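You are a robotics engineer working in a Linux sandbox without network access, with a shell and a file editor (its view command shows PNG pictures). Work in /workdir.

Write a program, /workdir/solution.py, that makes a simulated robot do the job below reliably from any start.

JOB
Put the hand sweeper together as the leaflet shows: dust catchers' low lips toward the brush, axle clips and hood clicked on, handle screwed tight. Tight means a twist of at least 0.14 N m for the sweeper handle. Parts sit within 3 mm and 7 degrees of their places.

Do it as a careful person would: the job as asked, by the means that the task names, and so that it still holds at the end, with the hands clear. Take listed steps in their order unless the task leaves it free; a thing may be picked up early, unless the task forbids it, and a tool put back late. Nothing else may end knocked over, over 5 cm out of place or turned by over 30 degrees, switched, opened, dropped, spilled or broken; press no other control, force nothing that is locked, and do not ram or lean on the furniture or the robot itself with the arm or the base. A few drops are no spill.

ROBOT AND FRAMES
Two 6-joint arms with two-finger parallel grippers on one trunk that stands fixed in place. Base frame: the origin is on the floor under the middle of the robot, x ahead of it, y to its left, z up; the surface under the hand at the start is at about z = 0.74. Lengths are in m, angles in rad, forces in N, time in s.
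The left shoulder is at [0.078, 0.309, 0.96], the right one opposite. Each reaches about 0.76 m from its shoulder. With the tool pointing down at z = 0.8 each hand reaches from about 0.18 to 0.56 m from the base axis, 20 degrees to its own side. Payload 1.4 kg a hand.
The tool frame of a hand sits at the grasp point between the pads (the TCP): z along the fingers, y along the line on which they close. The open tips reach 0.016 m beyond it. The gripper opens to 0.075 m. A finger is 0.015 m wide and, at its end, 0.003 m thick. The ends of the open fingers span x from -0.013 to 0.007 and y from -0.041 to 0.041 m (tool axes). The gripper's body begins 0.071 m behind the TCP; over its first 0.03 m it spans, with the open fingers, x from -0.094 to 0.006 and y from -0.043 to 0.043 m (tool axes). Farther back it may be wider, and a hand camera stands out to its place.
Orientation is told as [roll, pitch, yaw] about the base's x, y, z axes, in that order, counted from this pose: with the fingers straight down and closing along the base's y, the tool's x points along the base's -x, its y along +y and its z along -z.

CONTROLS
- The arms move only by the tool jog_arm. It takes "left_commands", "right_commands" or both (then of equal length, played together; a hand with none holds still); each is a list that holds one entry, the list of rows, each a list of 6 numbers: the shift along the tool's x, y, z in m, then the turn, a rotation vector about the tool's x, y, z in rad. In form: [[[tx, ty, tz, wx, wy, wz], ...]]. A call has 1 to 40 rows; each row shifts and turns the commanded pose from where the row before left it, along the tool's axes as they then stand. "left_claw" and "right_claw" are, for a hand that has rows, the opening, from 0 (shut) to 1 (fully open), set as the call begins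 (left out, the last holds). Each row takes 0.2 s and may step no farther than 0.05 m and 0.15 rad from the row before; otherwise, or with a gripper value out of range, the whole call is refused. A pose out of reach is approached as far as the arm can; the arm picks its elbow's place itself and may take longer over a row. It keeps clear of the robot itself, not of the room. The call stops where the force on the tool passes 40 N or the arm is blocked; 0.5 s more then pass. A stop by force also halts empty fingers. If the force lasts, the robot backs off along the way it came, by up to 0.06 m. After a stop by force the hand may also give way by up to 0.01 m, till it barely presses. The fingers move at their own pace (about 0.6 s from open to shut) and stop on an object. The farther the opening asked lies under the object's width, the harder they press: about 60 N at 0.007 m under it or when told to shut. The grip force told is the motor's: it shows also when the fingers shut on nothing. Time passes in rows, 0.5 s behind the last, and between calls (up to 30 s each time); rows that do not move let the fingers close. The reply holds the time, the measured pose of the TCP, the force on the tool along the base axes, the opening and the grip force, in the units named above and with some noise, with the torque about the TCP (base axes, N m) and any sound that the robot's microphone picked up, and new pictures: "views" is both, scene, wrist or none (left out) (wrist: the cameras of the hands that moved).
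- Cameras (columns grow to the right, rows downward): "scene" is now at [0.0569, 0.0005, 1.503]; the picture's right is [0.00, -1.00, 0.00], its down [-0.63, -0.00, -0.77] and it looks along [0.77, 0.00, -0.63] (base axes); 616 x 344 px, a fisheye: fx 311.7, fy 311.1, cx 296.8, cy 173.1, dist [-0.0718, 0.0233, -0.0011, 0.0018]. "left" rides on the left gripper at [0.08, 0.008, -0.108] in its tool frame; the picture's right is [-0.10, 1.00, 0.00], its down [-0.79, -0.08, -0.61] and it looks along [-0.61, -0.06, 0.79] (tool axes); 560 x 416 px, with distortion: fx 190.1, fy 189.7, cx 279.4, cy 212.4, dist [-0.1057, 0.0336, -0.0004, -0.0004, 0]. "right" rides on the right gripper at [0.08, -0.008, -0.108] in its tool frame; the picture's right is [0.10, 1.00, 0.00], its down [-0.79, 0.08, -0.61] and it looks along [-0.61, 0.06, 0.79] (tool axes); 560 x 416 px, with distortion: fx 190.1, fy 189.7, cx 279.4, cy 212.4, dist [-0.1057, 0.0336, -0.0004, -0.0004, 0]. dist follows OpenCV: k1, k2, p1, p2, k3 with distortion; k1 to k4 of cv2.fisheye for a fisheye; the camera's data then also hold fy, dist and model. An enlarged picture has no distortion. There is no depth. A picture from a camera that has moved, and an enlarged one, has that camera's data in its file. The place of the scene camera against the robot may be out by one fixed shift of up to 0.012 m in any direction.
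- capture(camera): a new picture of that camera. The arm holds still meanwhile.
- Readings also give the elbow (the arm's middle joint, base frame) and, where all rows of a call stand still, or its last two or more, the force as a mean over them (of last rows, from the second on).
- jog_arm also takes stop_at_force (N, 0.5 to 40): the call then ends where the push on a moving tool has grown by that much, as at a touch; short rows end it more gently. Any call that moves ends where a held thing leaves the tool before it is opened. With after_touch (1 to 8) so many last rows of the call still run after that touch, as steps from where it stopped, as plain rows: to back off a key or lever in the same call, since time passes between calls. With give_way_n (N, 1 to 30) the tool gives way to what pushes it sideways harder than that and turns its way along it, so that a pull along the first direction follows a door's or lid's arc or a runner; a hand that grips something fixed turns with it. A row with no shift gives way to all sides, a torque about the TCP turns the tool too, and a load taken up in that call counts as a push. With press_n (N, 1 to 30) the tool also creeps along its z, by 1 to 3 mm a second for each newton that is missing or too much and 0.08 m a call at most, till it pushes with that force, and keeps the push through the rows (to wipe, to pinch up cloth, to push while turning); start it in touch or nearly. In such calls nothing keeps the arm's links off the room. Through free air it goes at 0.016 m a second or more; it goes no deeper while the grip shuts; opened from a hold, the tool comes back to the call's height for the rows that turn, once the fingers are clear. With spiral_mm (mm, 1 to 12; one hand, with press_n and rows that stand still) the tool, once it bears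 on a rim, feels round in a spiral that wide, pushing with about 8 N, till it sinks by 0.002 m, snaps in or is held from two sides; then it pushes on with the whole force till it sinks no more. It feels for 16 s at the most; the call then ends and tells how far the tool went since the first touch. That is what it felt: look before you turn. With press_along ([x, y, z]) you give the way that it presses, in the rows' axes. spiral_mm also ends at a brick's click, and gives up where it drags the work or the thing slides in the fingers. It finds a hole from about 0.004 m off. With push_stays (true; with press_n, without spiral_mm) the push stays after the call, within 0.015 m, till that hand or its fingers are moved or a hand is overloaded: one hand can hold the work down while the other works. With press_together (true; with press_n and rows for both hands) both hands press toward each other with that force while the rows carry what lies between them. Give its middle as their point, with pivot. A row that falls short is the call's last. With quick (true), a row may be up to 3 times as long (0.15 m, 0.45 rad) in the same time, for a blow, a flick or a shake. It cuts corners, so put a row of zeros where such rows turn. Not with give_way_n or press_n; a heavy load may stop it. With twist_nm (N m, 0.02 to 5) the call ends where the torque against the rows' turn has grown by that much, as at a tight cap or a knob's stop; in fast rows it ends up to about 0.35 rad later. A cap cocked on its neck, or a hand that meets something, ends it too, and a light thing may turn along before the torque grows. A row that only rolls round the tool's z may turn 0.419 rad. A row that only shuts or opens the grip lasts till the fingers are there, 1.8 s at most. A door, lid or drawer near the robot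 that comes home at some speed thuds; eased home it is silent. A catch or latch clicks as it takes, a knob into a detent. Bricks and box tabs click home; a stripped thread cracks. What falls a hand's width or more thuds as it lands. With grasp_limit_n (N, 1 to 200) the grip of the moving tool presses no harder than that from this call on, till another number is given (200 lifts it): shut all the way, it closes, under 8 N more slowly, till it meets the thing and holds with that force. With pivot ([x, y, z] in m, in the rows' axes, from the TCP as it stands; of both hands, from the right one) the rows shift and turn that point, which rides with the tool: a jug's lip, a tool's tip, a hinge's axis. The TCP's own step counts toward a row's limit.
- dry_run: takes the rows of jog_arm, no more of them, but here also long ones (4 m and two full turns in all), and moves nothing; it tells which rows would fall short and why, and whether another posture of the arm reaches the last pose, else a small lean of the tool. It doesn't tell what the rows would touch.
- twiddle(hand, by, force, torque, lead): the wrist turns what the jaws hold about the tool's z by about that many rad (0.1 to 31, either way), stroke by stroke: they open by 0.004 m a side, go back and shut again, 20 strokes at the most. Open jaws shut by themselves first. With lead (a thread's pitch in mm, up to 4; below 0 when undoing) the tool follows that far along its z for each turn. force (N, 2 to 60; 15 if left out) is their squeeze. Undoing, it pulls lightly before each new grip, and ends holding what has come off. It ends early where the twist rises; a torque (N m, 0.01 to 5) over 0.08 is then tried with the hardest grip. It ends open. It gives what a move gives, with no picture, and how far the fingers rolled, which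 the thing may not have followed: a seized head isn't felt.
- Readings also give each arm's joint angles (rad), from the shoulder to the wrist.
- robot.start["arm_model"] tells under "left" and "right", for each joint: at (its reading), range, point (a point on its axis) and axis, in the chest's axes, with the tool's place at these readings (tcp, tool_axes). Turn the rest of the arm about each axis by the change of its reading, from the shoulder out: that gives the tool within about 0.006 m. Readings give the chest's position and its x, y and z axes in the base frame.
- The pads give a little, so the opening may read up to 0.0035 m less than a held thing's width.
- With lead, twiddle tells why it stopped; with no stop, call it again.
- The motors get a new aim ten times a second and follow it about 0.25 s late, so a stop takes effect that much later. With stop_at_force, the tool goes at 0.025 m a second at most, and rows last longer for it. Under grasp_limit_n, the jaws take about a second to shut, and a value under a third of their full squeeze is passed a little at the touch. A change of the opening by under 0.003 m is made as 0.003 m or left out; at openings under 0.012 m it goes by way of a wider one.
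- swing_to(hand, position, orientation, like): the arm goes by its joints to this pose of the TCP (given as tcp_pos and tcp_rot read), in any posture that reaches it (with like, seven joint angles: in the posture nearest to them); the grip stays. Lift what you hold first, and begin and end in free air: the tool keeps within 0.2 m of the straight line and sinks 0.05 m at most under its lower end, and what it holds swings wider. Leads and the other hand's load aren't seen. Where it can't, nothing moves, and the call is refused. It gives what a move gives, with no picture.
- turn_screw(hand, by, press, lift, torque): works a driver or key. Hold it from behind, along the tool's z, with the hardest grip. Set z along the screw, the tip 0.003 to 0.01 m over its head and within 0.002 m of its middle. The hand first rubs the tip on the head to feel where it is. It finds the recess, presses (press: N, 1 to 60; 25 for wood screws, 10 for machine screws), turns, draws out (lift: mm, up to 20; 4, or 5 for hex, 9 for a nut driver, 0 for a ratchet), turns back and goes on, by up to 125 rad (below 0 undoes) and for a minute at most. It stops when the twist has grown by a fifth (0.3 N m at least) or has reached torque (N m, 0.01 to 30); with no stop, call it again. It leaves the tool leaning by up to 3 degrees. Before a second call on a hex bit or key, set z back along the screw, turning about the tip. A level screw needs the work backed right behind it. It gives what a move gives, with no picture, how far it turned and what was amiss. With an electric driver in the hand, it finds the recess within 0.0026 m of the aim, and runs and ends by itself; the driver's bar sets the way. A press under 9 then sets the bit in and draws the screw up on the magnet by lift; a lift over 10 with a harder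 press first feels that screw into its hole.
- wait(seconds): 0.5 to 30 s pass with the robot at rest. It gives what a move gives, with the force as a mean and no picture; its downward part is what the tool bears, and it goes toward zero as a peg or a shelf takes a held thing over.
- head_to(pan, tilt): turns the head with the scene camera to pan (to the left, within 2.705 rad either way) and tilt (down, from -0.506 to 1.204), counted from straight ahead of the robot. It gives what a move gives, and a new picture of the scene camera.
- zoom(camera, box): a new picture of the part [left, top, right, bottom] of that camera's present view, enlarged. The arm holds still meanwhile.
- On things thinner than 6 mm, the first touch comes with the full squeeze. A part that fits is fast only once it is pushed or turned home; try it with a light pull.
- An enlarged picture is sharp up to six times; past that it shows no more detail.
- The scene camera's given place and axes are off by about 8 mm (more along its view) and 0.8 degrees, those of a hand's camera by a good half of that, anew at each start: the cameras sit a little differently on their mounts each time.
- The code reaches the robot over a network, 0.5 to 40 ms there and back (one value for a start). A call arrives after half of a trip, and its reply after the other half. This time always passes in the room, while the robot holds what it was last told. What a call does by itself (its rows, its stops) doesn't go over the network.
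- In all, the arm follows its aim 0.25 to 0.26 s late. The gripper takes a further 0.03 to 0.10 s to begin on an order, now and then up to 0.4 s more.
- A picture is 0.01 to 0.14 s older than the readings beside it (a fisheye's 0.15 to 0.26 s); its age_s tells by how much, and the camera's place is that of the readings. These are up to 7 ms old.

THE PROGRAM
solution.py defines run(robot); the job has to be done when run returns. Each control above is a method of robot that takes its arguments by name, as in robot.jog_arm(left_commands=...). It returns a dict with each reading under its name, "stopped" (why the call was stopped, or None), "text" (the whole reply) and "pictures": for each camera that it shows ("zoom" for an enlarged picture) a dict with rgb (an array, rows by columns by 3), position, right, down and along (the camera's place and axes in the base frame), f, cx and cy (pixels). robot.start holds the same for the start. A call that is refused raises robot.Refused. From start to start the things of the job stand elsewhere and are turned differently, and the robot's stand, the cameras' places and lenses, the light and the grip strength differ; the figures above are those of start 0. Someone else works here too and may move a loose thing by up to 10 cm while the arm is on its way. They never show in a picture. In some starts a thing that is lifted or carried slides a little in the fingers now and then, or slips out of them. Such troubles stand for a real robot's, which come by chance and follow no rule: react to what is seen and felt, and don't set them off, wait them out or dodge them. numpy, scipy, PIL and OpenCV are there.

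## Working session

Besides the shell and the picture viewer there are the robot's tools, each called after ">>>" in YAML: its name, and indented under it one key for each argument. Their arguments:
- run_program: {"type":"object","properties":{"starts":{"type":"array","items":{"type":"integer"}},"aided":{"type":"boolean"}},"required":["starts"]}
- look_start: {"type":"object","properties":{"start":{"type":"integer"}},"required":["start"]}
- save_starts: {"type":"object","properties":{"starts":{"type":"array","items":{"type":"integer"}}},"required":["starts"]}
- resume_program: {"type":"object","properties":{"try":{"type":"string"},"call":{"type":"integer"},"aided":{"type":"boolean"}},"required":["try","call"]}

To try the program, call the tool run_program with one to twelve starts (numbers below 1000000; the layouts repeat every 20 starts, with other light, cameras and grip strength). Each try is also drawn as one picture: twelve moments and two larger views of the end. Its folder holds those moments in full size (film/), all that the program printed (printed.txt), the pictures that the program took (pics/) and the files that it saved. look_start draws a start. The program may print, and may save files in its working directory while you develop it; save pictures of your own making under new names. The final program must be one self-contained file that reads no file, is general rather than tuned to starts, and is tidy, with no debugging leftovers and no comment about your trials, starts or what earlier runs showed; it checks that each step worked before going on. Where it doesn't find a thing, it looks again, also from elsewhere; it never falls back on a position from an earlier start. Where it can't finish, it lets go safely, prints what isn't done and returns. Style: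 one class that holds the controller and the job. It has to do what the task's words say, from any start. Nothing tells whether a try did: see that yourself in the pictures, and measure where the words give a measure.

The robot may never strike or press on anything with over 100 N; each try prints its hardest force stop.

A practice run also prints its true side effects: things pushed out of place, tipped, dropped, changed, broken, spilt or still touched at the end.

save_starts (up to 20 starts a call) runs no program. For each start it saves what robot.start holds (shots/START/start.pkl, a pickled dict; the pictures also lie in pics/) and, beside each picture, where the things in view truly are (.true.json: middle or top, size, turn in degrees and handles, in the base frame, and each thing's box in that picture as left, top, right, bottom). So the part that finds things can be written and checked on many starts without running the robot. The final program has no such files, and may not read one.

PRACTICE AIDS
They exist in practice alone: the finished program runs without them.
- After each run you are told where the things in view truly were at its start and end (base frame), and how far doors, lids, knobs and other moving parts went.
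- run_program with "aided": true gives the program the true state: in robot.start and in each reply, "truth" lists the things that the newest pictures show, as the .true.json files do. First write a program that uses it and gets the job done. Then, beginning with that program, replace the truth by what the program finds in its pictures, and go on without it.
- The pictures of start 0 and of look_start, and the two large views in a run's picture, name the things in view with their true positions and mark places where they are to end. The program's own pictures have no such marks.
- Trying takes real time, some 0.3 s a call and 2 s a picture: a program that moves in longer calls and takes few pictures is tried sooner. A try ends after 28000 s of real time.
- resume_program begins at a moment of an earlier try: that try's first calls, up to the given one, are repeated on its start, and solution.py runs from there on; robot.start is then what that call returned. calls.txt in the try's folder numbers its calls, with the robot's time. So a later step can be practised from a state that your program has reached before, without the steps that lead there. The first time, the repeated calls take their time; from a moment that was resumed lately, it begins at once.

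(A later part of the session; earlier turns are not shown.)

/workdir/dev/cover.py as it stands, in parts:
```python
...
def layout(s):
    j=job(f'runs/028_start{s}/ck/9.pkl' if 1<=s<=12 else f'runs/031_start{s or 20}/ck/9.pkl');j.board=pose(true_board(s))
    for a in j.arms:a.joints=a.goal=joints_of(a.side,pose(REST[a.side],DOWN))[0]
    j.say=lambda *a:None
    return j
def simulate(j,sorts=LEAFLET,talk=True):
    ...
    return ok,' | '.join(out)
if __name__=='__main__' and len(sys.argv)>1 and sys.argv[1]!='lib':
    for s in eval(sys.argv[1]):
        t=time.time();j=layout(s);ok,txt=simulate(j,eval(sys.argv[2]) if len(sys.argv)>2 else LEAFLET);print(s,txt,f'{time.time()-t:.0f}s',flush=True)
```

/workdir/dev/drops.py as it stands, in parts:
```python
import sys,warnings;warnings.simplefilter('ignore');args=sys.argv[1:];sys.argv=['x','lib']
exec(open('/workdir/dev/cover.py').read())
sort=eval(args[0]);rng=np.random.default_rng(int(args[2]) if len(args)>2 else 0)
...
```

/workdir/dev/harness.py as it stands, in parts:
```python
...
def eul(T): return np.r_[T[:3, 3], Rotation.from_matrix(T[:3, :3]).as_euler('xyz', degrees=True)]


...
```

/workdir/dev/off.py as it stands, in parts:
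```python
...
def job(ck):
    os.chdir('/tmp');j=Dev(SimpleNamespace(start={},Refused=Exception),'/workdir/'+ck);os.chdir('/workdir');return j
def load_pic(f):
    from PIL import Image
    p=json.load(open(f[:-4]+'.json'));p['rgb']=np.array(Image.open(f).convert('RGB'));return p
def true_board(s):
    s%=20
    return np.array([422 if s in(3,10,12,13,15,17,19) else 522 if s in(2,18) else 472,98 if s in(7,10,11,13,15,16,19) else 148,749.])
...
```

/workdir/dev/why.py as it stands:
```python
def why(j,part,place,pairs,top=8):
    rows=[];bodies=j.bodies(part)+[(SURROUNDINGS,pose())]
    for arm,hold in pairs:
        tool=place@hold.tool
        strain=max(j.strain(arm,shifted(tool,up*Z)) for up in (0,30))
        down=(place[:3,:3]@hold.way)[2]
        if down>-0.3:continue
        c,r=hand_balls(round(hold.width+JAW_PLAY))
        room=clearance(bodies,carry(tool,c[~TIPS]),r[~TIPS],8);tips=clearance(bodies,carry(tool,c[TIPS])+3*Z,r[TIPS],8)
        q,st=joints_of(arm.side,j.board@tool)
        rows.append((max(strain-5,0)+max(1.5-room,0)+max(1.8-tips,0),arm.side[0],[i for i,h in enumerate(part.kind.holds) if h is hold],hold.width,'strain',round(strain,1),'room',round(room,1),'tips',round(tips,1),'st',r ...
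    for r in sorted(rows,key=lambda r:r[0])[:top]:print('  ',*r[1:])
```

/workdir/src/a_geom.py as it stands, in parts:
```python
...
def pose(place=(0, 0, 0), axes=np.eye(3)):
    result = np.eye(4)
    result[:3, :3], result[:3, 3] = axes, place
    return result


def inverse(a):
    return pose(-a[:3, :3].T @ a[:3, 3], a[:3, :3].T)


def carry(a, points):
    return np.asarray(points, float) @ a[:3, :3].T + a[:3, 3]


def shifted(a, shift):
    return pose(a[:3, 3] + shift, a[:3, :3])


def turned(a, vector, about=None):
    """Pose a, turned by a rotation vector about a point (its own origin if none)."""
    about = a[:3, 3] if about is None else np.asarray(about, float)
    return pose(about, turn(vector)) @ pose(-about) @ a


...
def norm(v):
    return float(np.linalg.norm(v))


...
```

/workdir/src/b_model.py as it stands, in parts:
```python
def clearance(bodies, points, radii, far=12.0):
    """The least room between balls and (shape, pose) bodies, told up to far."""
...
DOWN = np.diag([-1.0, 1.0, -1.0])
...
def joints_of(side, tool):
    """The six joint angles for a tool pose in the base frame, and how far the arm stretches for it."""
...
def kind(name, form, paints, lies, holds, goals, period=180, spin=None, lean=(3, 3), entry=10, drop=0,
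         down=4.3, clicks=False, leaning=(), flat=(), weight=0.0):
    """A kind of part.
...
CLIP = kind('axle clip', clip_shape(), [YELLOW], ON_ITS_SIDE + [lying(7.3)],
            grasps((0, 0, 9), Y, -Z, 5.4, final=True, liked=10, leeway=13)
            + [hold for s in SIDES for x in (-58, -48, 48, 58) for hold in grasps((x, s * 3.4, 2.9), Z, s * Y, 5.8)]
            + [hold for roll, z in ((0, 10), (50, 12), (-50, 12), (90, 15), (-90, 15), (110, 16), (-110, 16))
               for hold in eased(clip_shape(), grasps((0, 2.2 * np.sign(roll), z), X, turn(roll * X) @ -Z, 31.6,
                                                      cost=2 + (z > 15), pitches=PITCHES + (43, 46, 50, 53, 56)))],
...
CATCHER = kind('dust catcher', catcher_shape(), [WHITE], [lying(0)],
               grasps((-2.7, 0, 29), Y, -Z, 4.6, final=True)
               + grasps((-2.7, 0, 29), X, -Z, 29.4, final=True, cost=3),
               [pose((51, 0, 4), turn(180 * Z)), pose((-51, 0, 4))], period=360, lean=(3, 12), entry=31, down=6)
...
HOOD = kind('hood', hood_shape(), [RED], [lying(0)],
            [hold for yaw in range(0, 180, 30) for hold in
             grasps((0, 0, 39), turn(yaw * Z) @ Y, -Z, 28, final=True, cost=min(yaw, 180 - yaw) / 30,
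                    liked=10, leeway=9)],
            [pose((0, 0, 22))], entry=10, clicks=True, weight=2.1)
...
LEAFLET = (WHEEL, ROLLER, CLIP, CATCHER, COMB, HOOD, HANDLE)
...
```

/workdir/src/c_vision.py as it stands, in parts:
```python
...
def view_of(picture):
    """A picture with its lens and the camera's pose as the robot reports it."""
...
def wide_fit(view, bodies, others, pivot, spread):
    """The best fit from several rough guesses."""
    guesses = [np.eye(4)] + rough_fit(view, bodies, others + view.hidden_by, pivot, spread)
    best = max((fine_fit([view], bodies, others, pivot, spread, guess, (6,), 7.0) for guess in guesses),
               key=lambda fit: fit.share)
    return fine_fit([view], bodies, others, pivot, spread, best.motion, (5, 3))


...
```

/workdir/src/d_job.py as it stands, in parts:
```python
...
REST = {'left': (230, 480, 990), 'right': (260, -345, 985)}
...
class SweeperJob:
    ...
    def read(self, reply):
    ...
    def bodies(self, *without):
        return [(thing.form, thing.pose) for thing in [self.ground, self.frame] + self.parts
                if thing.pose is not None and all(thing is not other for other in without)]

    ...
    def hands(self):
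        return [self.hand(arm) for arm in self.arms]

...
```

```bash
cd /workdir; cat > dev/boardfit.py <<'E'
exec(open('/workdir/dev/off.py').read())
rng=np.random.default_rng(1)
for run in sorted(glob.glob('runs/04[67]_start*'))[::2]:
    s=int(run.split('start')[1]);j=job(run+'/ck/9.pkl') if os.path.exists(run+'/ck/9.pkl') else job(sorted(glob.glob(run+'/ck/*.pkl'),key=lambda f:int(os.path.basename(f)[:-4]))[0])
    for a in j.arms:a.joints=a.goal=joints_of(a.side,pose(REST[a.side],DOWN))[0]
    for p in j.parts:
        if not p.stands:p.pose=None
    v=view_of(load_pic(run+'/pics/003_scene.png'));out=[]
    for off in [(0,0),(60,0),(-60,60),(100,0),(0,100),(-100,0),(0,-100),(100,100),(-100,-100),(100,-100),(150,0),(0,150)]:
        j.board=pose(true_board(s)+[*off,0]);v.pose,v.hidden_by=inverse(j.board)@v.told,j.hands()
        t=time.time();f=wide_fit(v,j.bodies(),[],pose(),[45,45,5,.7,.7,3])
        out.append(f'{f.share:.2f}/{norm(f.motion[:2,3]+off):.0f}')
    print(s,out,round(time.time()-t,1),flush=True)
E
python3 dev/boardfit.py
```

```text
41 ['0.87/7', '0.86/7', '0.87/7', '0.87/7', '0.86/7', '0.86/7', '0.86/7', '0.86/7', '0.86/7', '0.87/7', '0.86/7', '0.86/7'] 1.2Traceback (most recent call last):
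  File "/workdir/dev/boardfit.py", line 8, in <module>
    v=view_of(load_pic(run+'/pics/003_scene.png'));out=[]
              ~~~~~~~~^^^^^^^^^^^^^^^^^^^^^^^^^^^
  File "<string>", line 10, in load_pic
FileNotFoundError: [Errno 2] No such file or directory: 'runs/046_start43/pics/003_scene.json'
```

```bash
cd /workdir; sed -i "s#v=view_of(load_pic(run+'/pics/003_scene.png'))#v=view_of(load_pic(sorted(glob.glob(run+'/pics/*_scene.png'))[1]))#" dev/boardfit.py; python3 dev/boardfit.py
```

```text
41 ['0.87/7', '0.86/7', '0.87/7', '0.87/7', '0.86/7', '0.86/7', '0.86/7', '0.86/7', '0.86/7', '0.87/7', '0.86/7', '0.86/7'] 1.5
43 ['0.83/18', '0.83/18', '0.84/18', '0.83/18', '0.83/18', '0.84/18', '0.83/18', '0.84/18', '0.83/18', '0.83/18', '0.83/18', '0.84/18'] 0.9
45 ['0.87/23', '0.87/23', '0.87/23', '0.87/23', '0.87/23', '0.87/23', '0.87/23', '0.87/23', '0.87/23', '0.87/23', '0.87/23', '0.87/23'] 1.5
47 ['0.87/5', '0.87/5', '0.87/5', '0.87/5', '0.87/5', '0.87/5', '0.87/5', '0.87/5', '0.87/5', '0.87/5', '0.87/5', '0.87/5'] 0.8
51 ['0.86/17', '0.86/17', '0.86/17', '0.86/17', '0.86/17', '0.86/18', '0.87/17', '0.86/17', '0.86/17', '0.86/17', '0.86/17', '0.86/17'] 0.8
55 ['0.84/11', '0.83/11', '0.83/11', '0.83/11', '0.83/11', '0.83/11', '0.84/11', '0.83/11', '0.83/11', '0.83/11', '0.83/11', '0.83/11'] 1.1
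50 ['0.88/6', '0.88/6', '0.88/6', '0.88/6', '0.88/6', '0.88/6', '0.88/6', '0.88/7', '0.88/6', '0.88/6', '0.88/6', '0.88/6'] 1.3
54 ['0.86/9', '0.86/9', '0.86/9', '0.86/9', '0.86/9', '0.86/9', '0.86/9', '0.86/9', '0.85/9', '0.86/9', '0.86/9', '0.87/9'] 1.7
59 ['0.87/16', '0.87/16', '0.87/15', '0.87/16', '0.86/15', '0.87/15', '0.87/16', '0.87/16', '0.87/15', '0.87/16', '0.87/16', '0.87/15'] 1.5
64 ['0.86/3', '0.85/3', '0.86/3', '0.85/3', '0.86/3', '0.86/3', '0.85/3', '0.86/3', '0.86/3', '0.85/3', '0.85/3', '0.86/3'] 1.3
69 ['0.86/14', '0.86/14', '0.86/14', '0.86/14', '0.86/14', '0.86/14', '0.86/14', '0.86/14', '0.86/14', '0.86/14', '0.86/14', '0.86/14'] 0.7
77 ['0.85/12', '0.86/12', '0.86/12', '0.86/12', '0.85/12', '0.85/12', '0.85/12', '0.85/12', '0.86/12', '0.85/12', '0.85/12', '0.85/12'] 0.7
```

```bash
cd /workdir; cat > dev/cover2.py <<'E'
import sys,warnings;warnings.simplefilter('ignore');args=sys.argv[1:];sys.argv=['x','lib']
exec(open('/workdir/dev/cover.py').read())
import re
for pos in eval(args[0]):
    for s in eval(args[1]):
        t=time.time();j=layout(s);j.board=pose([*pos,749]);ok,txt=simulate(j,eval(args[2]) if len(args)>2 else LEAFLET,talk=False)
        print(pos,s,re.sub(r'\[[^]]*\],?','',txt),f'{time.time()-t:.0f}s',flush=True)
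E
(timeout 560 python3 dev/cover2.py "[(522,98),(422,198),(472,48),(372,148)]" "[0,2,13]" > /tmp/c1.txt 2>&1 &); timeout 560 python3 dev/cover2.py "[(472,198),(522,198),(422,48),(372,98)]" "[0,2,13]" > /tmp/c2.txt 2>&1; cat /tmp/c1.txt /tmp/c2.txt
```

```text
(522, 98) 0 whee l13.2(1) | whee l13.2(0) | whee l13.2(2) | whee l13.2(1) | roll l37(3) | clip r5.8(11)>l5.4 | clip r31.6(38) lay r5.8(14)>l5.4 | catc l4.6(7) | catc l4.6(0) | comb l31.6(12) | comb r31.6(7) | hood l28(10) | hand r26.8(0) 17s
(522, 98) 2 whee l13.2(1) | whee l13.2(0) | whee l13.2(2) | whee l13.2(1) | roll l37(3) | clip l31.6(18) lay l5.4(1) | clip r31.6(33) lay r5.8(14)>l5.4 | catc l29.4(18) lay l4.6(2) | catc l4.6(0) | comb l31.6(12) | comb r31.6(7) | hood l28(10) | hand r26.8(0) 26s
(522, 98) 13 whee l13.2(1) | whee l13.2(0) | whee l13.2(2) | whee l13.2(1) | roll l37(3) | clip r31.6(15) lay l5.4(1) | clip r31.6(34) lay r5.8(14)>l5.4 | catc l4.6(2) | catc l4.6(0) | comb l31.6(12) | comb r31.6(7) | hood l28(22) | hand r26.8(0) 34s
(422, 198) 0 whee l13.2(0) | whee l13.2(0) | whee l13.2(0) | whee l13.2(0) | roll l37(0) | clip r5.8(11)>l5.4 | clip r31.6(13)>l5.4 | catc l4.6(0) | catc l4.6(0) | comb l31.6(0) | comb l31.6(0) | hood l28(0) | hand r26.8(0) 10s
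(422, 198) 2 whee l13.2(0) | whee l13.2(0) | whee l13.2(0) | whee l13.2(0) | roll l37(0) | clip r31.6(12)>l5.4 | clip l31.6(15) lay l5.4(0) | catc l29.4(6) | catc l4.6(0) | comb l31.6(0) | comb l31.6(0) | hood l28(0) | hand r26.8(0) 21s
(422, 198) 13 whee l13.2(0) | whee l13.2(0) | whee l13.2(0) | whee l13.2(0) | roll l37(0) | clip l5.4(5) | clip r31.6(15)>l5.4 | catc l4.6(0) | catc l4.6(0) | comb l31.6(0) | comb l31.6(0) | hood l28(9) | hand r26.8(0) 12s
(472, 48) 0 whee l13.2(0) | whee l13.2(0) | whee r13.2(1) | whee r13.2(0) | roll r37(1) | clip r5.8(11)>l5.4 | clip r31.6(30) lay l5.8(12)>r5.4 | catc l29.4(17) | catc l29.4(6) | comb r31.6(3) | comb r31.6(2) | hood l28(4) | hand r26.8(0) 26s
(472, 48) 2 whee l13.2(0) | whee l13.2(0) | whee r13.2(1) | whee r13.2(0) | roll r37(1) | clip r31.6(12)>l5.4 | clip r31.6(19) lay r5.4(3) | catc l29.4(17) | catc l4.6(0) | comb r31.6(3) | comb r31.6(2) | hood l28(4) | hand r26.8(0) 24s
(472, 48) 13 whee l13.2(0) | whee l13.2(0) | whee r13.2(1) | whee r13.2(0) | roll r37(1) | clip r31.6(16)>l5.4 | clip r5.4(3) | catc l29.4(17) | catc l29.4(6) | comb r31.6(3) | comb r31.6(2) | hood l28(9) | hand r26.8(0) 8s
(372, 148) 0 whee l13.2(0) | whee l13.2(0) | whee l13.2(0) | whee l13.2(0) | roll l37(0) | clip r5.8(11)>l5.4 | clip r31.6(12)>l5.4 | catc l29.4(6) | catc l29.4(8) | comb l31.6(1) | comb l31.6(2) | hood l28(0) | hand r26.8(0) 11s
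(372, 148) 2 whee l13.2(0) | whee l13.2(0) | whee l13.2(0) | whee l13.2(0) | roll l37(0) | clip r5.8(9)>l5.4 | clip r31.6(12)>l5.4 | catc l29.4(6) | catc l4.6(0) | comb l31.6(1) | comb l31.6(2) | hood l28(0) | hand r26.8(0) 12s
(372, 148) 13 whee l13.2(0) | whee l13.2(0) | whee l13.2(0) | whee l13.2(0) | roll l37(0) | clip l5.4(4) | clip l5.8(10)>r5.4 | catc l4.6(0) | catc l4.6(0) | comb l31.6(1) | comb l31.6(2) | hood l28(2) | hand r26.8(0) 12s
(472, 198) 0 whee l13.2(0) | whee l13.2(0) | whee l13.2(1) | whee l13.2(0) | roll l37(0) | clip r5.8(11)>l5.4 | clip r31.6(19)>l5.4 | catc l4.6(0) | catc l4.6(0) | comb l31.6(0) | comb l31.6(1) | hood l28(2) | hand r26.8(0) 6s
(472, 198) 2 whee l13.2(0) | whee l13.2(0) | whee l13.2(1) | whee l13.2(0) | roll l37(0) | clip l31.6(15) lay l5.4(0) | clip r31.6(28) lay r5.8(10)>l5.4 | catc l29.4(13) | catc l4.6(0) | comb l31.6(0) | comb l31.6(1) | hood l28(2) | hand r26.8(0) 31s
(472, 198) 13 whee l13.2(0) | whee l13.2(0) | whee l13.2(1) | whee l13.2(0) | roll l37(0) | clip l5.4(12) | clip l5.8(24)>r5.4 | catc l4.6(0) | catc l4.6(0) | comb l31.6(0) | comb l31.6(1) | hood PULLl(41,) l28(10) | hand r26.8(0) 26s
(522, 198) 0 whee l13.2(1) | whee l13.2(0) | whee l13.2(2) | whee l13.2(0) | roll l37(0) | clip r5.8(16)>l5.4 | clip PULLr(37,) r5.8(13)>l5.4 | catc l4.6(1) | catc l4.6(0) | comb l31.6(1) | comb l31.6(2) | hood l28(10) | hand r26.8(8) 17s
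(522, 198) 2 whee l13.2(1) | whee l13.2(0) | whee l13.2(2) | whee l13.2(0) | roll l37(0) | clip l31.6(16) lay l5.4(1) | clip PULLr(36,) r31.6(24)>l5.4 | catc l29.4(17) lay l4.6(1) | catc l4.6(0) | comb l31.6(1) | comb l31.6(2) | hood l28(10) | hand r26.8(8) 28s
(522, 198) 13 whee l13.2(1) | whee l13.2(0) | whee l13.2(2) | whee l13.2(0) | roll l37(0) | clip r31.6(17) lay l5.4(2) | clip PULLr(34,) r31.6(21)>l5.4 | catc l4.6(1) | catc l4.6(0) | comb l31.6(1) | comb l31.6(2) | hood PULLl(48,) l28(26) | hand r26.8(8) 63s
(422, 48) 0 whee l13.2(0) | whee l13.2(0) | whee r13.2(3) | whee r13.2(0) | roll r37(0) | clip r5.8(11)>l5.4 | clip r31.6(15)>l5.4 | catc l29.4(7) | catc l4.6(0) | comb r31.6(2) | comb r31.6(1) | hood l28(1) | hand r26.8(0) 12s
(422, 48) 2 whee l13.2(0) | whee l13.2(0) | whee r13.2(3) | whee r13.2(0) | roll r37(0) | clip r5.8(10)>l5.4 | clip r31.6(17) lay r5.4(1) | catc l29.4(7) | catc l4.6(0) | comb r31.6(2) | comb r31.6(1) | hood l28(1) | hand r26.8(0) 27s
(422, 48) 13 whee l13.2(0) | whee l13.2(0) | whee r13.2(3) | whee r13.2(0) | roll r37(0) | clip r5.8(10)>l5.4 | clip r5.4(1) | catc l29.4(7) | catc l29.4(6) | comb r31.6(2) | comb r31.6(1) | hood l28(2) | hand r26.8(0) 10s
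(372, 98) 0 whee l13.2(0) | whee l13.2(0) | whee l13.2(2) | whee l13.2(0) | roll l37(0) | clip r5.8(11)>l5.4 | clip r31.6(12)>l5.4 | catc l29.4(6) | catc l29.4(10) | comb r31.6(3) | comb r31.6(4) | hood l28(0) | hand r26.8(0) 13s
(372, 98) 2 whee l13.2(0) | whee l13.2(0) | whee l13.2(2) | whee l13.2(0) | roll l37(0) | clip r5.8(9)>l5.4 | clip r31.6(11)>l5.4 | catc l29.4(6) | catc l4.6(1) | comb r31.6(3) | comb r31.6(4) | hood l28(0) | hand r26.8(0) 12s
(372, 98) 13 whee l13.2(0) | whee l13.2(0) | whee l13.2(2) | whee l13.2(0) | roll l37(0) | clip l5.4(8) | clip l5.8(9)>r5.4 | catc l4.6(0) | catc l4.6(0) | comb r31.6(3) | comb r31.6(4) | hood l28(2) | hand r26.8(0) 12s
```

```bash
cd /workdir; python3 - <<'E'
import json,glob,numpy as np
def tb(s): return np.array([422 if s in(3,10,12,13,15,17,19) else 522 if s in(2,18) else 472,98 if s in(7,10,11,13,15,16,19) else 148])
for s in range(20):
    t=json.load(open(glob.glob(f'shots/{s}/pics/*scene.true.json')[0]))['things']
    o=[]
    for th in t:
        if any(k in th['name'] for k in('clip','hood','catcher')):
            o.append(f"{th['name'].split()[-1][:4]}({th['centre'][0]*1000-tb(s)[0]:.0f},{th['centre'][1]*1000-tb(s)[1]:.0f},{th['yaw']:.0f})")
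    print(s,tb(s),' '.join(o))
E
```

```text
0 [472 148] catc(-141,206,84) catc(-50,275,-90) clip(66,-244,-118) clip(132,-190,2) hood(72,275,-90)
1 [472 148] catc(-151,262,-112) catc(-50,275,-90) clip(35,-245,0) clip(85,-245,0) hood(72,275,-90)
2 [522 148] catc(-122,275,-90) catc(-50,275,-90) clip(44,-212,-24) clip(139,-240,-168) hood(72,275,-90)
3 [422 148] catc(-122,275,-90) catc(-50,275,-90) clip(143,-77,176) clip(135,-270,26) hood(72,275,-90)
4 [472 148] catc(-116,211,96) catc(-54,305,89) clip(-122,-152,91) clip(115,-271,25) hood(72,275,-90)
5 [472 148] catc(-148,264,116) catc(-50,275,-90) clip(63,-252,-131) clip(-27,-150,95) hood(72,275,-90)
6 [472 148] catc(-134,349,-100) catc(-50,275,-90) clip(35,-245,0) clip(118,-185,-137) hood(72,275,-90)
7 [472  98] catc(-140,231,-103) catc(-50,275,-90) clip(35,-245,0) clip(110,-251,46) hood(72,275,-90)
8 [472 148] catc(-150,230,-104) catc(-57,306,92) clip(92,-282,45) clip(147,-114,-8) hood(72,275,-90)
9 [472 148] catc(-146,327,-75) catc(-50,275,-90) clip(35,-245,0) clip(143,-225,-33) hood(72,275,-90)
10 [422  98] catc(-122,275,-90) catc(-50,275,-90) clip(35,-245,0) clip(12,-140,89) hood(72,275,-90)
11 [472  98] catc(-122,275,-90) catc(-50,275,-90) clip(35,-245,0) clip(76,-147,-97) hood(75,345,94)
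12 [422 148] catc(-133,359,-92) catc(-50,275,-90) clip(-164,-158,-180) clip(85,-245,0) hood(72,275,-90)
13 [422  98] catc(-129,293,83) catc(-50,275,-90) clip(35,-245,0) clip(119,-222,-160) hood(115,347,-81)
14 [472 148] catc(-149,216,69) catc(-50,275,-90) clip(53,-196,17) clip(143,-206,2) hood(70,336,88)
15 [422  98] catc(-167,208,-84) catc(-50,275,-90) clip(147,-230,175) clip(62,-203,-176) hood(72,275,-90)
16 [472  98] catc(-122,275,-90) catc(-50,275,-90) clip(10,-140,-89) clip(69,-232,-60) hood(115,331,16)
17 [422 148] catc(-167,352,-105) catc(-50,275,-90) clip(58,-278,31) clip(85,-245,0) hood(72,275,-90)
18 [522 148] catc(-148,345,-108) catc(-50,275,-90) clip(162,-191,8) clip(85,-245,0) hood(72,275,-90)
19 [422  98] catc(-122,275,-90) catc(-50,275,-90) clip(35,-245,0) clip(131,-265,-148) hood(97,313,-83)
```

```bash
cd /workdir; cat > dev/synth.py <<'E'
import sys,warnings;warnings.simplefilter('ignore');args=sys.argv[1:];sys.argv=['x','lib']
exec(open('/workdir/dev/cover.py').read())
import re
def synth(seed):
    rng=np.random.default_rng(seed);j=layout(1);pos=[(472,148),(422,148),(522,148),(472,98),(422,98),(522,98)][rng.integers(6)];j.board=pose([*pos,749])
    P={k:[p for p in j.parts if p.kind is k] for k in (CLIP,CATCHER,HOOD)}
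    for p,y in zip(P[CATCHER],(-122,-50)):p.pose=pose((y,275,0))
    for p,y in zip(P[CLIP],(35,85)):p.pose=None
    P[HOOD][0].pose=pose((72,275,0))
    def put(p,xr,yr,yaw):
        p.pose=None;B=j.bodies(p)
        for _ in range(3000):
            lie=p.kind.lies[int(rng.integers(2))] if p.kind is CLIP else p.kind.lies[0]
            T=shifted(turned(lie,yaw()*Z),(rng.uniform(*xr),rng.uniform(*yr),0))
            d=carry(T,p.form.dots)+4.5*Z
            if clearance(B,d,np.zeros(len(d)),5)>3:p.pose=T;return
        raise Exception
    if rng.random()<.5:put(P[HOOD][0],(50,130),(260,360),lambda:rng.normal()*10+(90 if rng.random()<.3 else 0))
    put(P[CATCHER][0],(-160,-110),(190,370),lambda:rng.normal()*18+180*rng.integers(2))
    if rng.random()<.4:put(P[CATCHER][1],(-70,-30),(200,370),lambda:rng.normal()*10+180*rng.integers(2))
    for p in P[CLIP]:put(p,(-150,158),(-330,-70),lambda:rng.uniform(0,360))
    return j,pos,P
if __name__=='__main__' and args and args[0]!='lib':
  for seed in eval(args[0]):
    j,pos,P=synth(seed);d=[eul(p.pose)[[0,1,5]].round().astype(int).tolist() for k in P for p in P[k]]
    t=time.time();ok,txt=simulate(j,[CLIP,CATCHER,HOOD],talk=False)
    print(seed,pos,'OK' if ok else 'BAD',re.sub(r'\[[^]]*\],?','',txt),'' if ok else d,f'{time.time()-t:.0f}s',flush=True)
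E
(nohup python3 dev/synth.py "range(0,40)" > /tmp/s1.txt 2>&1 &); (nohup python3 dev/synth.py "range(40,80)" > /tmp/s2.txt 2>&1 &); sleep 560; cat /tmp/s1.txt /tmp/s2.txt; awk 'length>120{print FILENAME": "FNR": "length}' src/*.py
```

```text
Traceback (most recent call last):
  File "/workdir/dev/synth.py", line 25, in <module>
    j,pos,P=synth(seed);d=[eul(p.pose)[[0,1,5]].round().astype(int).tolist() for k in P for p in P[k]]
            ~~~~~^^^^^^
  File "/workdir/dev/synth.py", line 6, in synth
    P={k:[p for p in j.parts if p.kind is k] for k in (CLIP,CATCHER,HOOD)}
       ^^^^^^^^^^^^^^^^^^^^^^^^^^^^^^^^^^^^^
TypeError: unhashable type: 'types.SimpleNamespace'
Traceback (most recent call last):
  File "/workdir/dev/synth.py", line 25, in <module>
    j,pos,P=synth(seed);d=[eul(p.pose)[[0,1,5]].round().astype(int).tolist() for k in P for p in P[k]]
            ~~~~~^^^^^^
  File "/workdir/dev/synth.py", line 6, in synth
    P={k:[p for p in j.parts if p.kind is k] for k in (CLIP,CATCHER,HOOD)}
       ^^^^^^^^^^^^^^^^^^^^^^^^^^^^^^^^^^^^^
TypeError: unhashable type: 'types.SimpleNamespace'
src/b_model.py: 310: 121
src/c_vision.py: 63: 128
src/d_job.py: 583: 121
src/d_job.py: 852: 121
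```

```bash
cd /workdir; sed -i 's/P={k:\[/P={k.name:[/; s/P\[CATCHER\]/P[CATCHER.name]/g; s/P\[CLIP\]/P[CLIP.name]/g; s/P\[HOOD\]/P[HOOD.name]/g' dev/synth.py; (nohup python3 dev/synth.py "range(0,40)" > /tmp/s1.txt 2>&1 &); (nohup python3 dev/synth.py "range(40,80)" > /tmp/s2.txt 2>&1 &); sleep 60; cat /tmp/s1.txt /tmp/s2.txt
```

```text
0 (522, 98) OK clip r5.8(9)>l5.4 | clip r31.6(33) lay r5.8(14)>l5.4 | catc l4.6(2) | catc l4.6(0) | hood PULLl(41,) l28(15)  14s
1 (522, 148) OK clip r5.8(10)>l5.4 | clip r5.8(13)>l5.4 | catc l4.6(2) | catc l4.6(0) | hood l28(10)  2s
2 (522, 98) OK clip r5.8(11)>l5.4 | clip r5.8(18)>l5.4 | catc l4.6(12) lay l4.6(2) | catc l4.6(0) | hood l28(16)  5s
3 (422, 98) OK clip r5.8(10)>l5.4 | clip r31.6(13)>l5.4 | catc l4.6(0) | catc l4.6(0) | hood l28(0)  2s
4 (422, 98) OK clip r5.8(9)>l5.4 | clip r5.8(10)>l5.4 | catc l4.6(4) | catc l4.6(0) | hood l28(0)  3s
5 (422, 98) OK clip r5.8(9)>l5.4 | clip l5.8(10)>r5.4 | catc l4.6(4) | catc l4.6(0) | hood l28(0)  4s
6 (522, 148) OK clip r5.8(9)>l5.4 | clip r5.8(13)>l5.4 | catc l4.6(2) | catc l29.4(6) | hood l28(25)  3s
7 (522, 98) OK clip r5.8(9)>l5.4 | clip r5.8(19)>l5.4 | catc l4.6(7) | catc l4.6(0) | hood l28(10)  3s
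8 (422, 98) OK clip r5.8(9)>l5.4 | clip r5.8(10)>l5.4 | catc l29.4(7) | catc l4.6(0) | hood l28(0)  4s
9 (522, 148) BAD clip r5.8(10)>l5.4 | clip NONE | catc l4.6(2) | catc l4.6(0) | hood PULLl(44,) l28(24) [[92, -248, -6], [154, -74, -78], [-114, 195, -172], [-50, 275, 0], [107, 352, -17]] 13s
10 (422, 98) OK clip r5.8(9)>l5.4 | clip r31.6(17)>l5.4 | catc l4.6(4) | catc l4.6(0) | hood l28(0)  2s
40 (472, 98) OK clip r5.8(9)>l5.4 | clip r31.6(17)>l5.4 | catc l4.6(1) | catc l4.6(0) | hood l28(2)  3s
41 (472, 98) OK clip r5.8(10)>l5.4 | clip r31.6(16)>l5.4 | catc l4.6(1) | catc l29.4(6) | hood l28(2)  2s
42 (472, 148) OK clip r5.8(8)>l5.4 | clip PULLr(36,) r5.8(12)>l5.4 | catc l4.6(1) | catc l4.6(0) | hood l28(2)  10s
43 (472, 98) OK clip r5.8(10)>l5.4 | clip r5.8(12)>l5.4 | catc l4.6(6) | catc l4.6(0) | hood l28(2)  2s
44 (422, 98) OK clip r5.8(9)>l5.4 | clip r5.8(12)>l5.4 | catc l29.4(7) | catc l4.6(0) | hood l28(0)  3s
45 (522, 98) OK clip r5.8(10)>l5.4 | clip r5.8(17)>l5.4 | catc l4.6(2) | catc l4.6(0) | hood l28(10)  2s
46 (472, 98) OK clip r5.8(9)>l5.4 | clip r5.8(12)>l5.4 | catc l4.6(1) | catc l4.6(0) | hood l28(7)  2s
47 (472, 148) OK clip r5.8(11)>l5.4 | clip PULLl(37,) r5.8(13)>l5.4 | catc l4.6(1) | catc l4.6(0) | hood l28(2)  16s
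48 (472, 148) OK clip r5.8(9)>l5.4 | clip r31.6(30) lay r5.8(10)>l5.4 | catc l29.4(13) | catc l4.6(0) | hood l28(2)  9s
49 (472, 148) OK clip r5.8(11)>l5.4 | clip r5.8(14)>l5.4 | catc l29.4(13) | catc l4.6(0) | hood l28(2)  2s
50 (422, 98) OK clip r5.8(9)>l5.4 | clip r5.8(9)>l5.4 | catc l4.6(0) | catc l4.6(0) | hood l28(0)  2s
51 (522, 148) OK clip r5.8(10)>l5.4 | clip r5.8(18)>l5.4 | catc l4.6(2) | catc l4.6(0) | hood l28(20)  2s
```

```bash
cd /workdir; ls runs | sed 's/_.*//' | uniq -c | tr '\n' ' '; echo; for f in $(grep -l "held thing left" runs/*/log.txt); do echo "== $f"; grep -B6 -m2 "jog_arm.*held thing left" $f | grep -E "PICK|GRIP|left the|plan|load" | sed 's/array//g; s/  */ /g' | cut -c1-150; done | head -120; grep -l Refused runs/*/log.txt; grep -h "mount" runs/04[4-7]*/log.txt | awk '{print $5}' | sort | uniq -c | tr '\n' ' '
```

```text
      1 002       1 003       1 004       1 005       1 006       1 007       8 008       1 009       1 010       1 011       2 012       1 013       1 014       1 015       1 016       1 017       1 018       1 019       1 020       1 021       1 022       1 023       1 024       1 025       1 026       4 027      12 028       1 029       1 030       8 031       1 032      12 033       1 034       2 035       1 036      12 037       1 038       2 039       1 040       1 041       1 042       1 043      12 044       6 045      12 046      12 047 
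== runs/033_start27/log.txt
#278 t390 plan dust catcher (0.1, 'left', 'put', ([-11.07, -0.13, 4.06, -0.02, -0.04, 0.11])) cpu 0.1
#278 t390 PICK left dust catcher [-49.46 275.87 -0.73 0.2 -0.24 0.12] tool [ 0.21 -10.24 0.08]
 #279 jog_arm {'stopped': 'stopped in row 4 (left hand): the held thing left the tool; the commanded pose is now the measured one', 'stopped in row 4 
== runs/033_start35/log.txt
#376 t576 PICK left hood [ 71.91 275.47 0.2 0.27 -0.34 0.05] tool [ 0.27 -10.34 -0. ]
#382 t589 GRIP miss [ 0.28 -2.65 0.73 0.23 -0.16 -0.27]
 #384 jog_arm {'stopped': 'stopped in row 6 (left hand): the held thing left the tool; the commanded pose is now the measured one', 'stopped in row 6 
== runs/047_start59/log.txt
#165 t292 PICK right axle clip [ 140.58 -259.13 5.2 -96.48 -0.01 122.43] tool [ -6.57 -9.95 123.56]
#174 t316 GRIP miss [ 0.75 -1.79 -0.16 0.48 0.37 -0.03]
 #176 jog_arm {'stopped': 'stopped in row 6 (right hand): the held thing left the tool; the commanded pose is now the measured one'}
== runs/047_start78/log.txt
#253 t500 PICK right axle clip [ 104.81 -196.57 5.2 96.43 -0.14 28.52] tool [ 7.43 -29.93 24.82]
#260 t525 GRIP miss [-1.42 -1.7 -0.89 0.1 -0.64 0.02]
 #262 jog_arm {'stopped': 'stopped in row 6 (right hand): the held thing left the tool; the commanded pose is now the measured one'}
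      1 0.84       1 0.85       2 0.86       1 0.88       1 0.89       2 0.9       4 0.91       8 0.92      10 0.93       3 0.94       5 0.95      11 0.96      11 0.97      12 0.98       7 0.99       5 1.0 
```

```bash
cd /workdir; cp -r src /tmp/src_047; cp -r src dev/src_047; python3 - <<'E'
import re,ast,glob
src=''.join(open(f).read() for f in sorted(glob.glob('src/*.py')))
t=ast.parse(src)
names=[]
for n in ast.walk(t):
    if isinstance(n,(ast.FunctionDef,ast.ClassDef)):names.append(n.name)
for n in t.body:
    if isinstance(n,ast.Assign):
        for x in ast.walk(n.targets[0]):
            if isinstance(x,ast.Name):names.append(x.id)
print([n for n in set(names) if len(re.findall(r'\b'+n+r'\b',src))<2])
# unused locals
for f in ast.walk(t):
    if isinstance(f,ast.FunctionDef):
        st={x.id for x in ast.walk(f) if isinstance(x,ast.Name) and isinstance(x.ctx,ast.Store)}|{a.arg for a in f.args.args}
        ld={x.id for x in ast.walk(f) if isinstance(x,ast.Name) and isinstance(x.ctx,ast.Load)}
        u=st-ld-{'_','self'}
        if u and f.name!='kind':print(f.name,u)
E
cat /tmp/s1.txt /tmp/s2.txt | grep -c OK; grep -h BAD /tmp/s1.txt /tmp/s2.txt
```

```text
['run', '__init__', 'SweeperJob', 'OLIVE']
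meeting {'part'}
39
9 (522, 148) BAD clip r5.8(10)>l5.4 | clip NONE | catc l4.6(2) | catc l4.6(0) | hood PULLl(44,) l28(24) [[92, -248, -6], [154, -74, -78], [-114, 195, -172], [-50, 275, 0], [107, 352, -17]] 13s
56 (522, 148) BAD clip PULLr(37,) r31.6(13)>l5.4 | clip PULLr(53,) NONE | catc l4.6(2) | catc l4.6(0) | hood l28(11) [[153, -239, -54], [155, -137, 176], [-142, 296, -167], [-35, 211, 5], [94, 284, 18]] 13s
```

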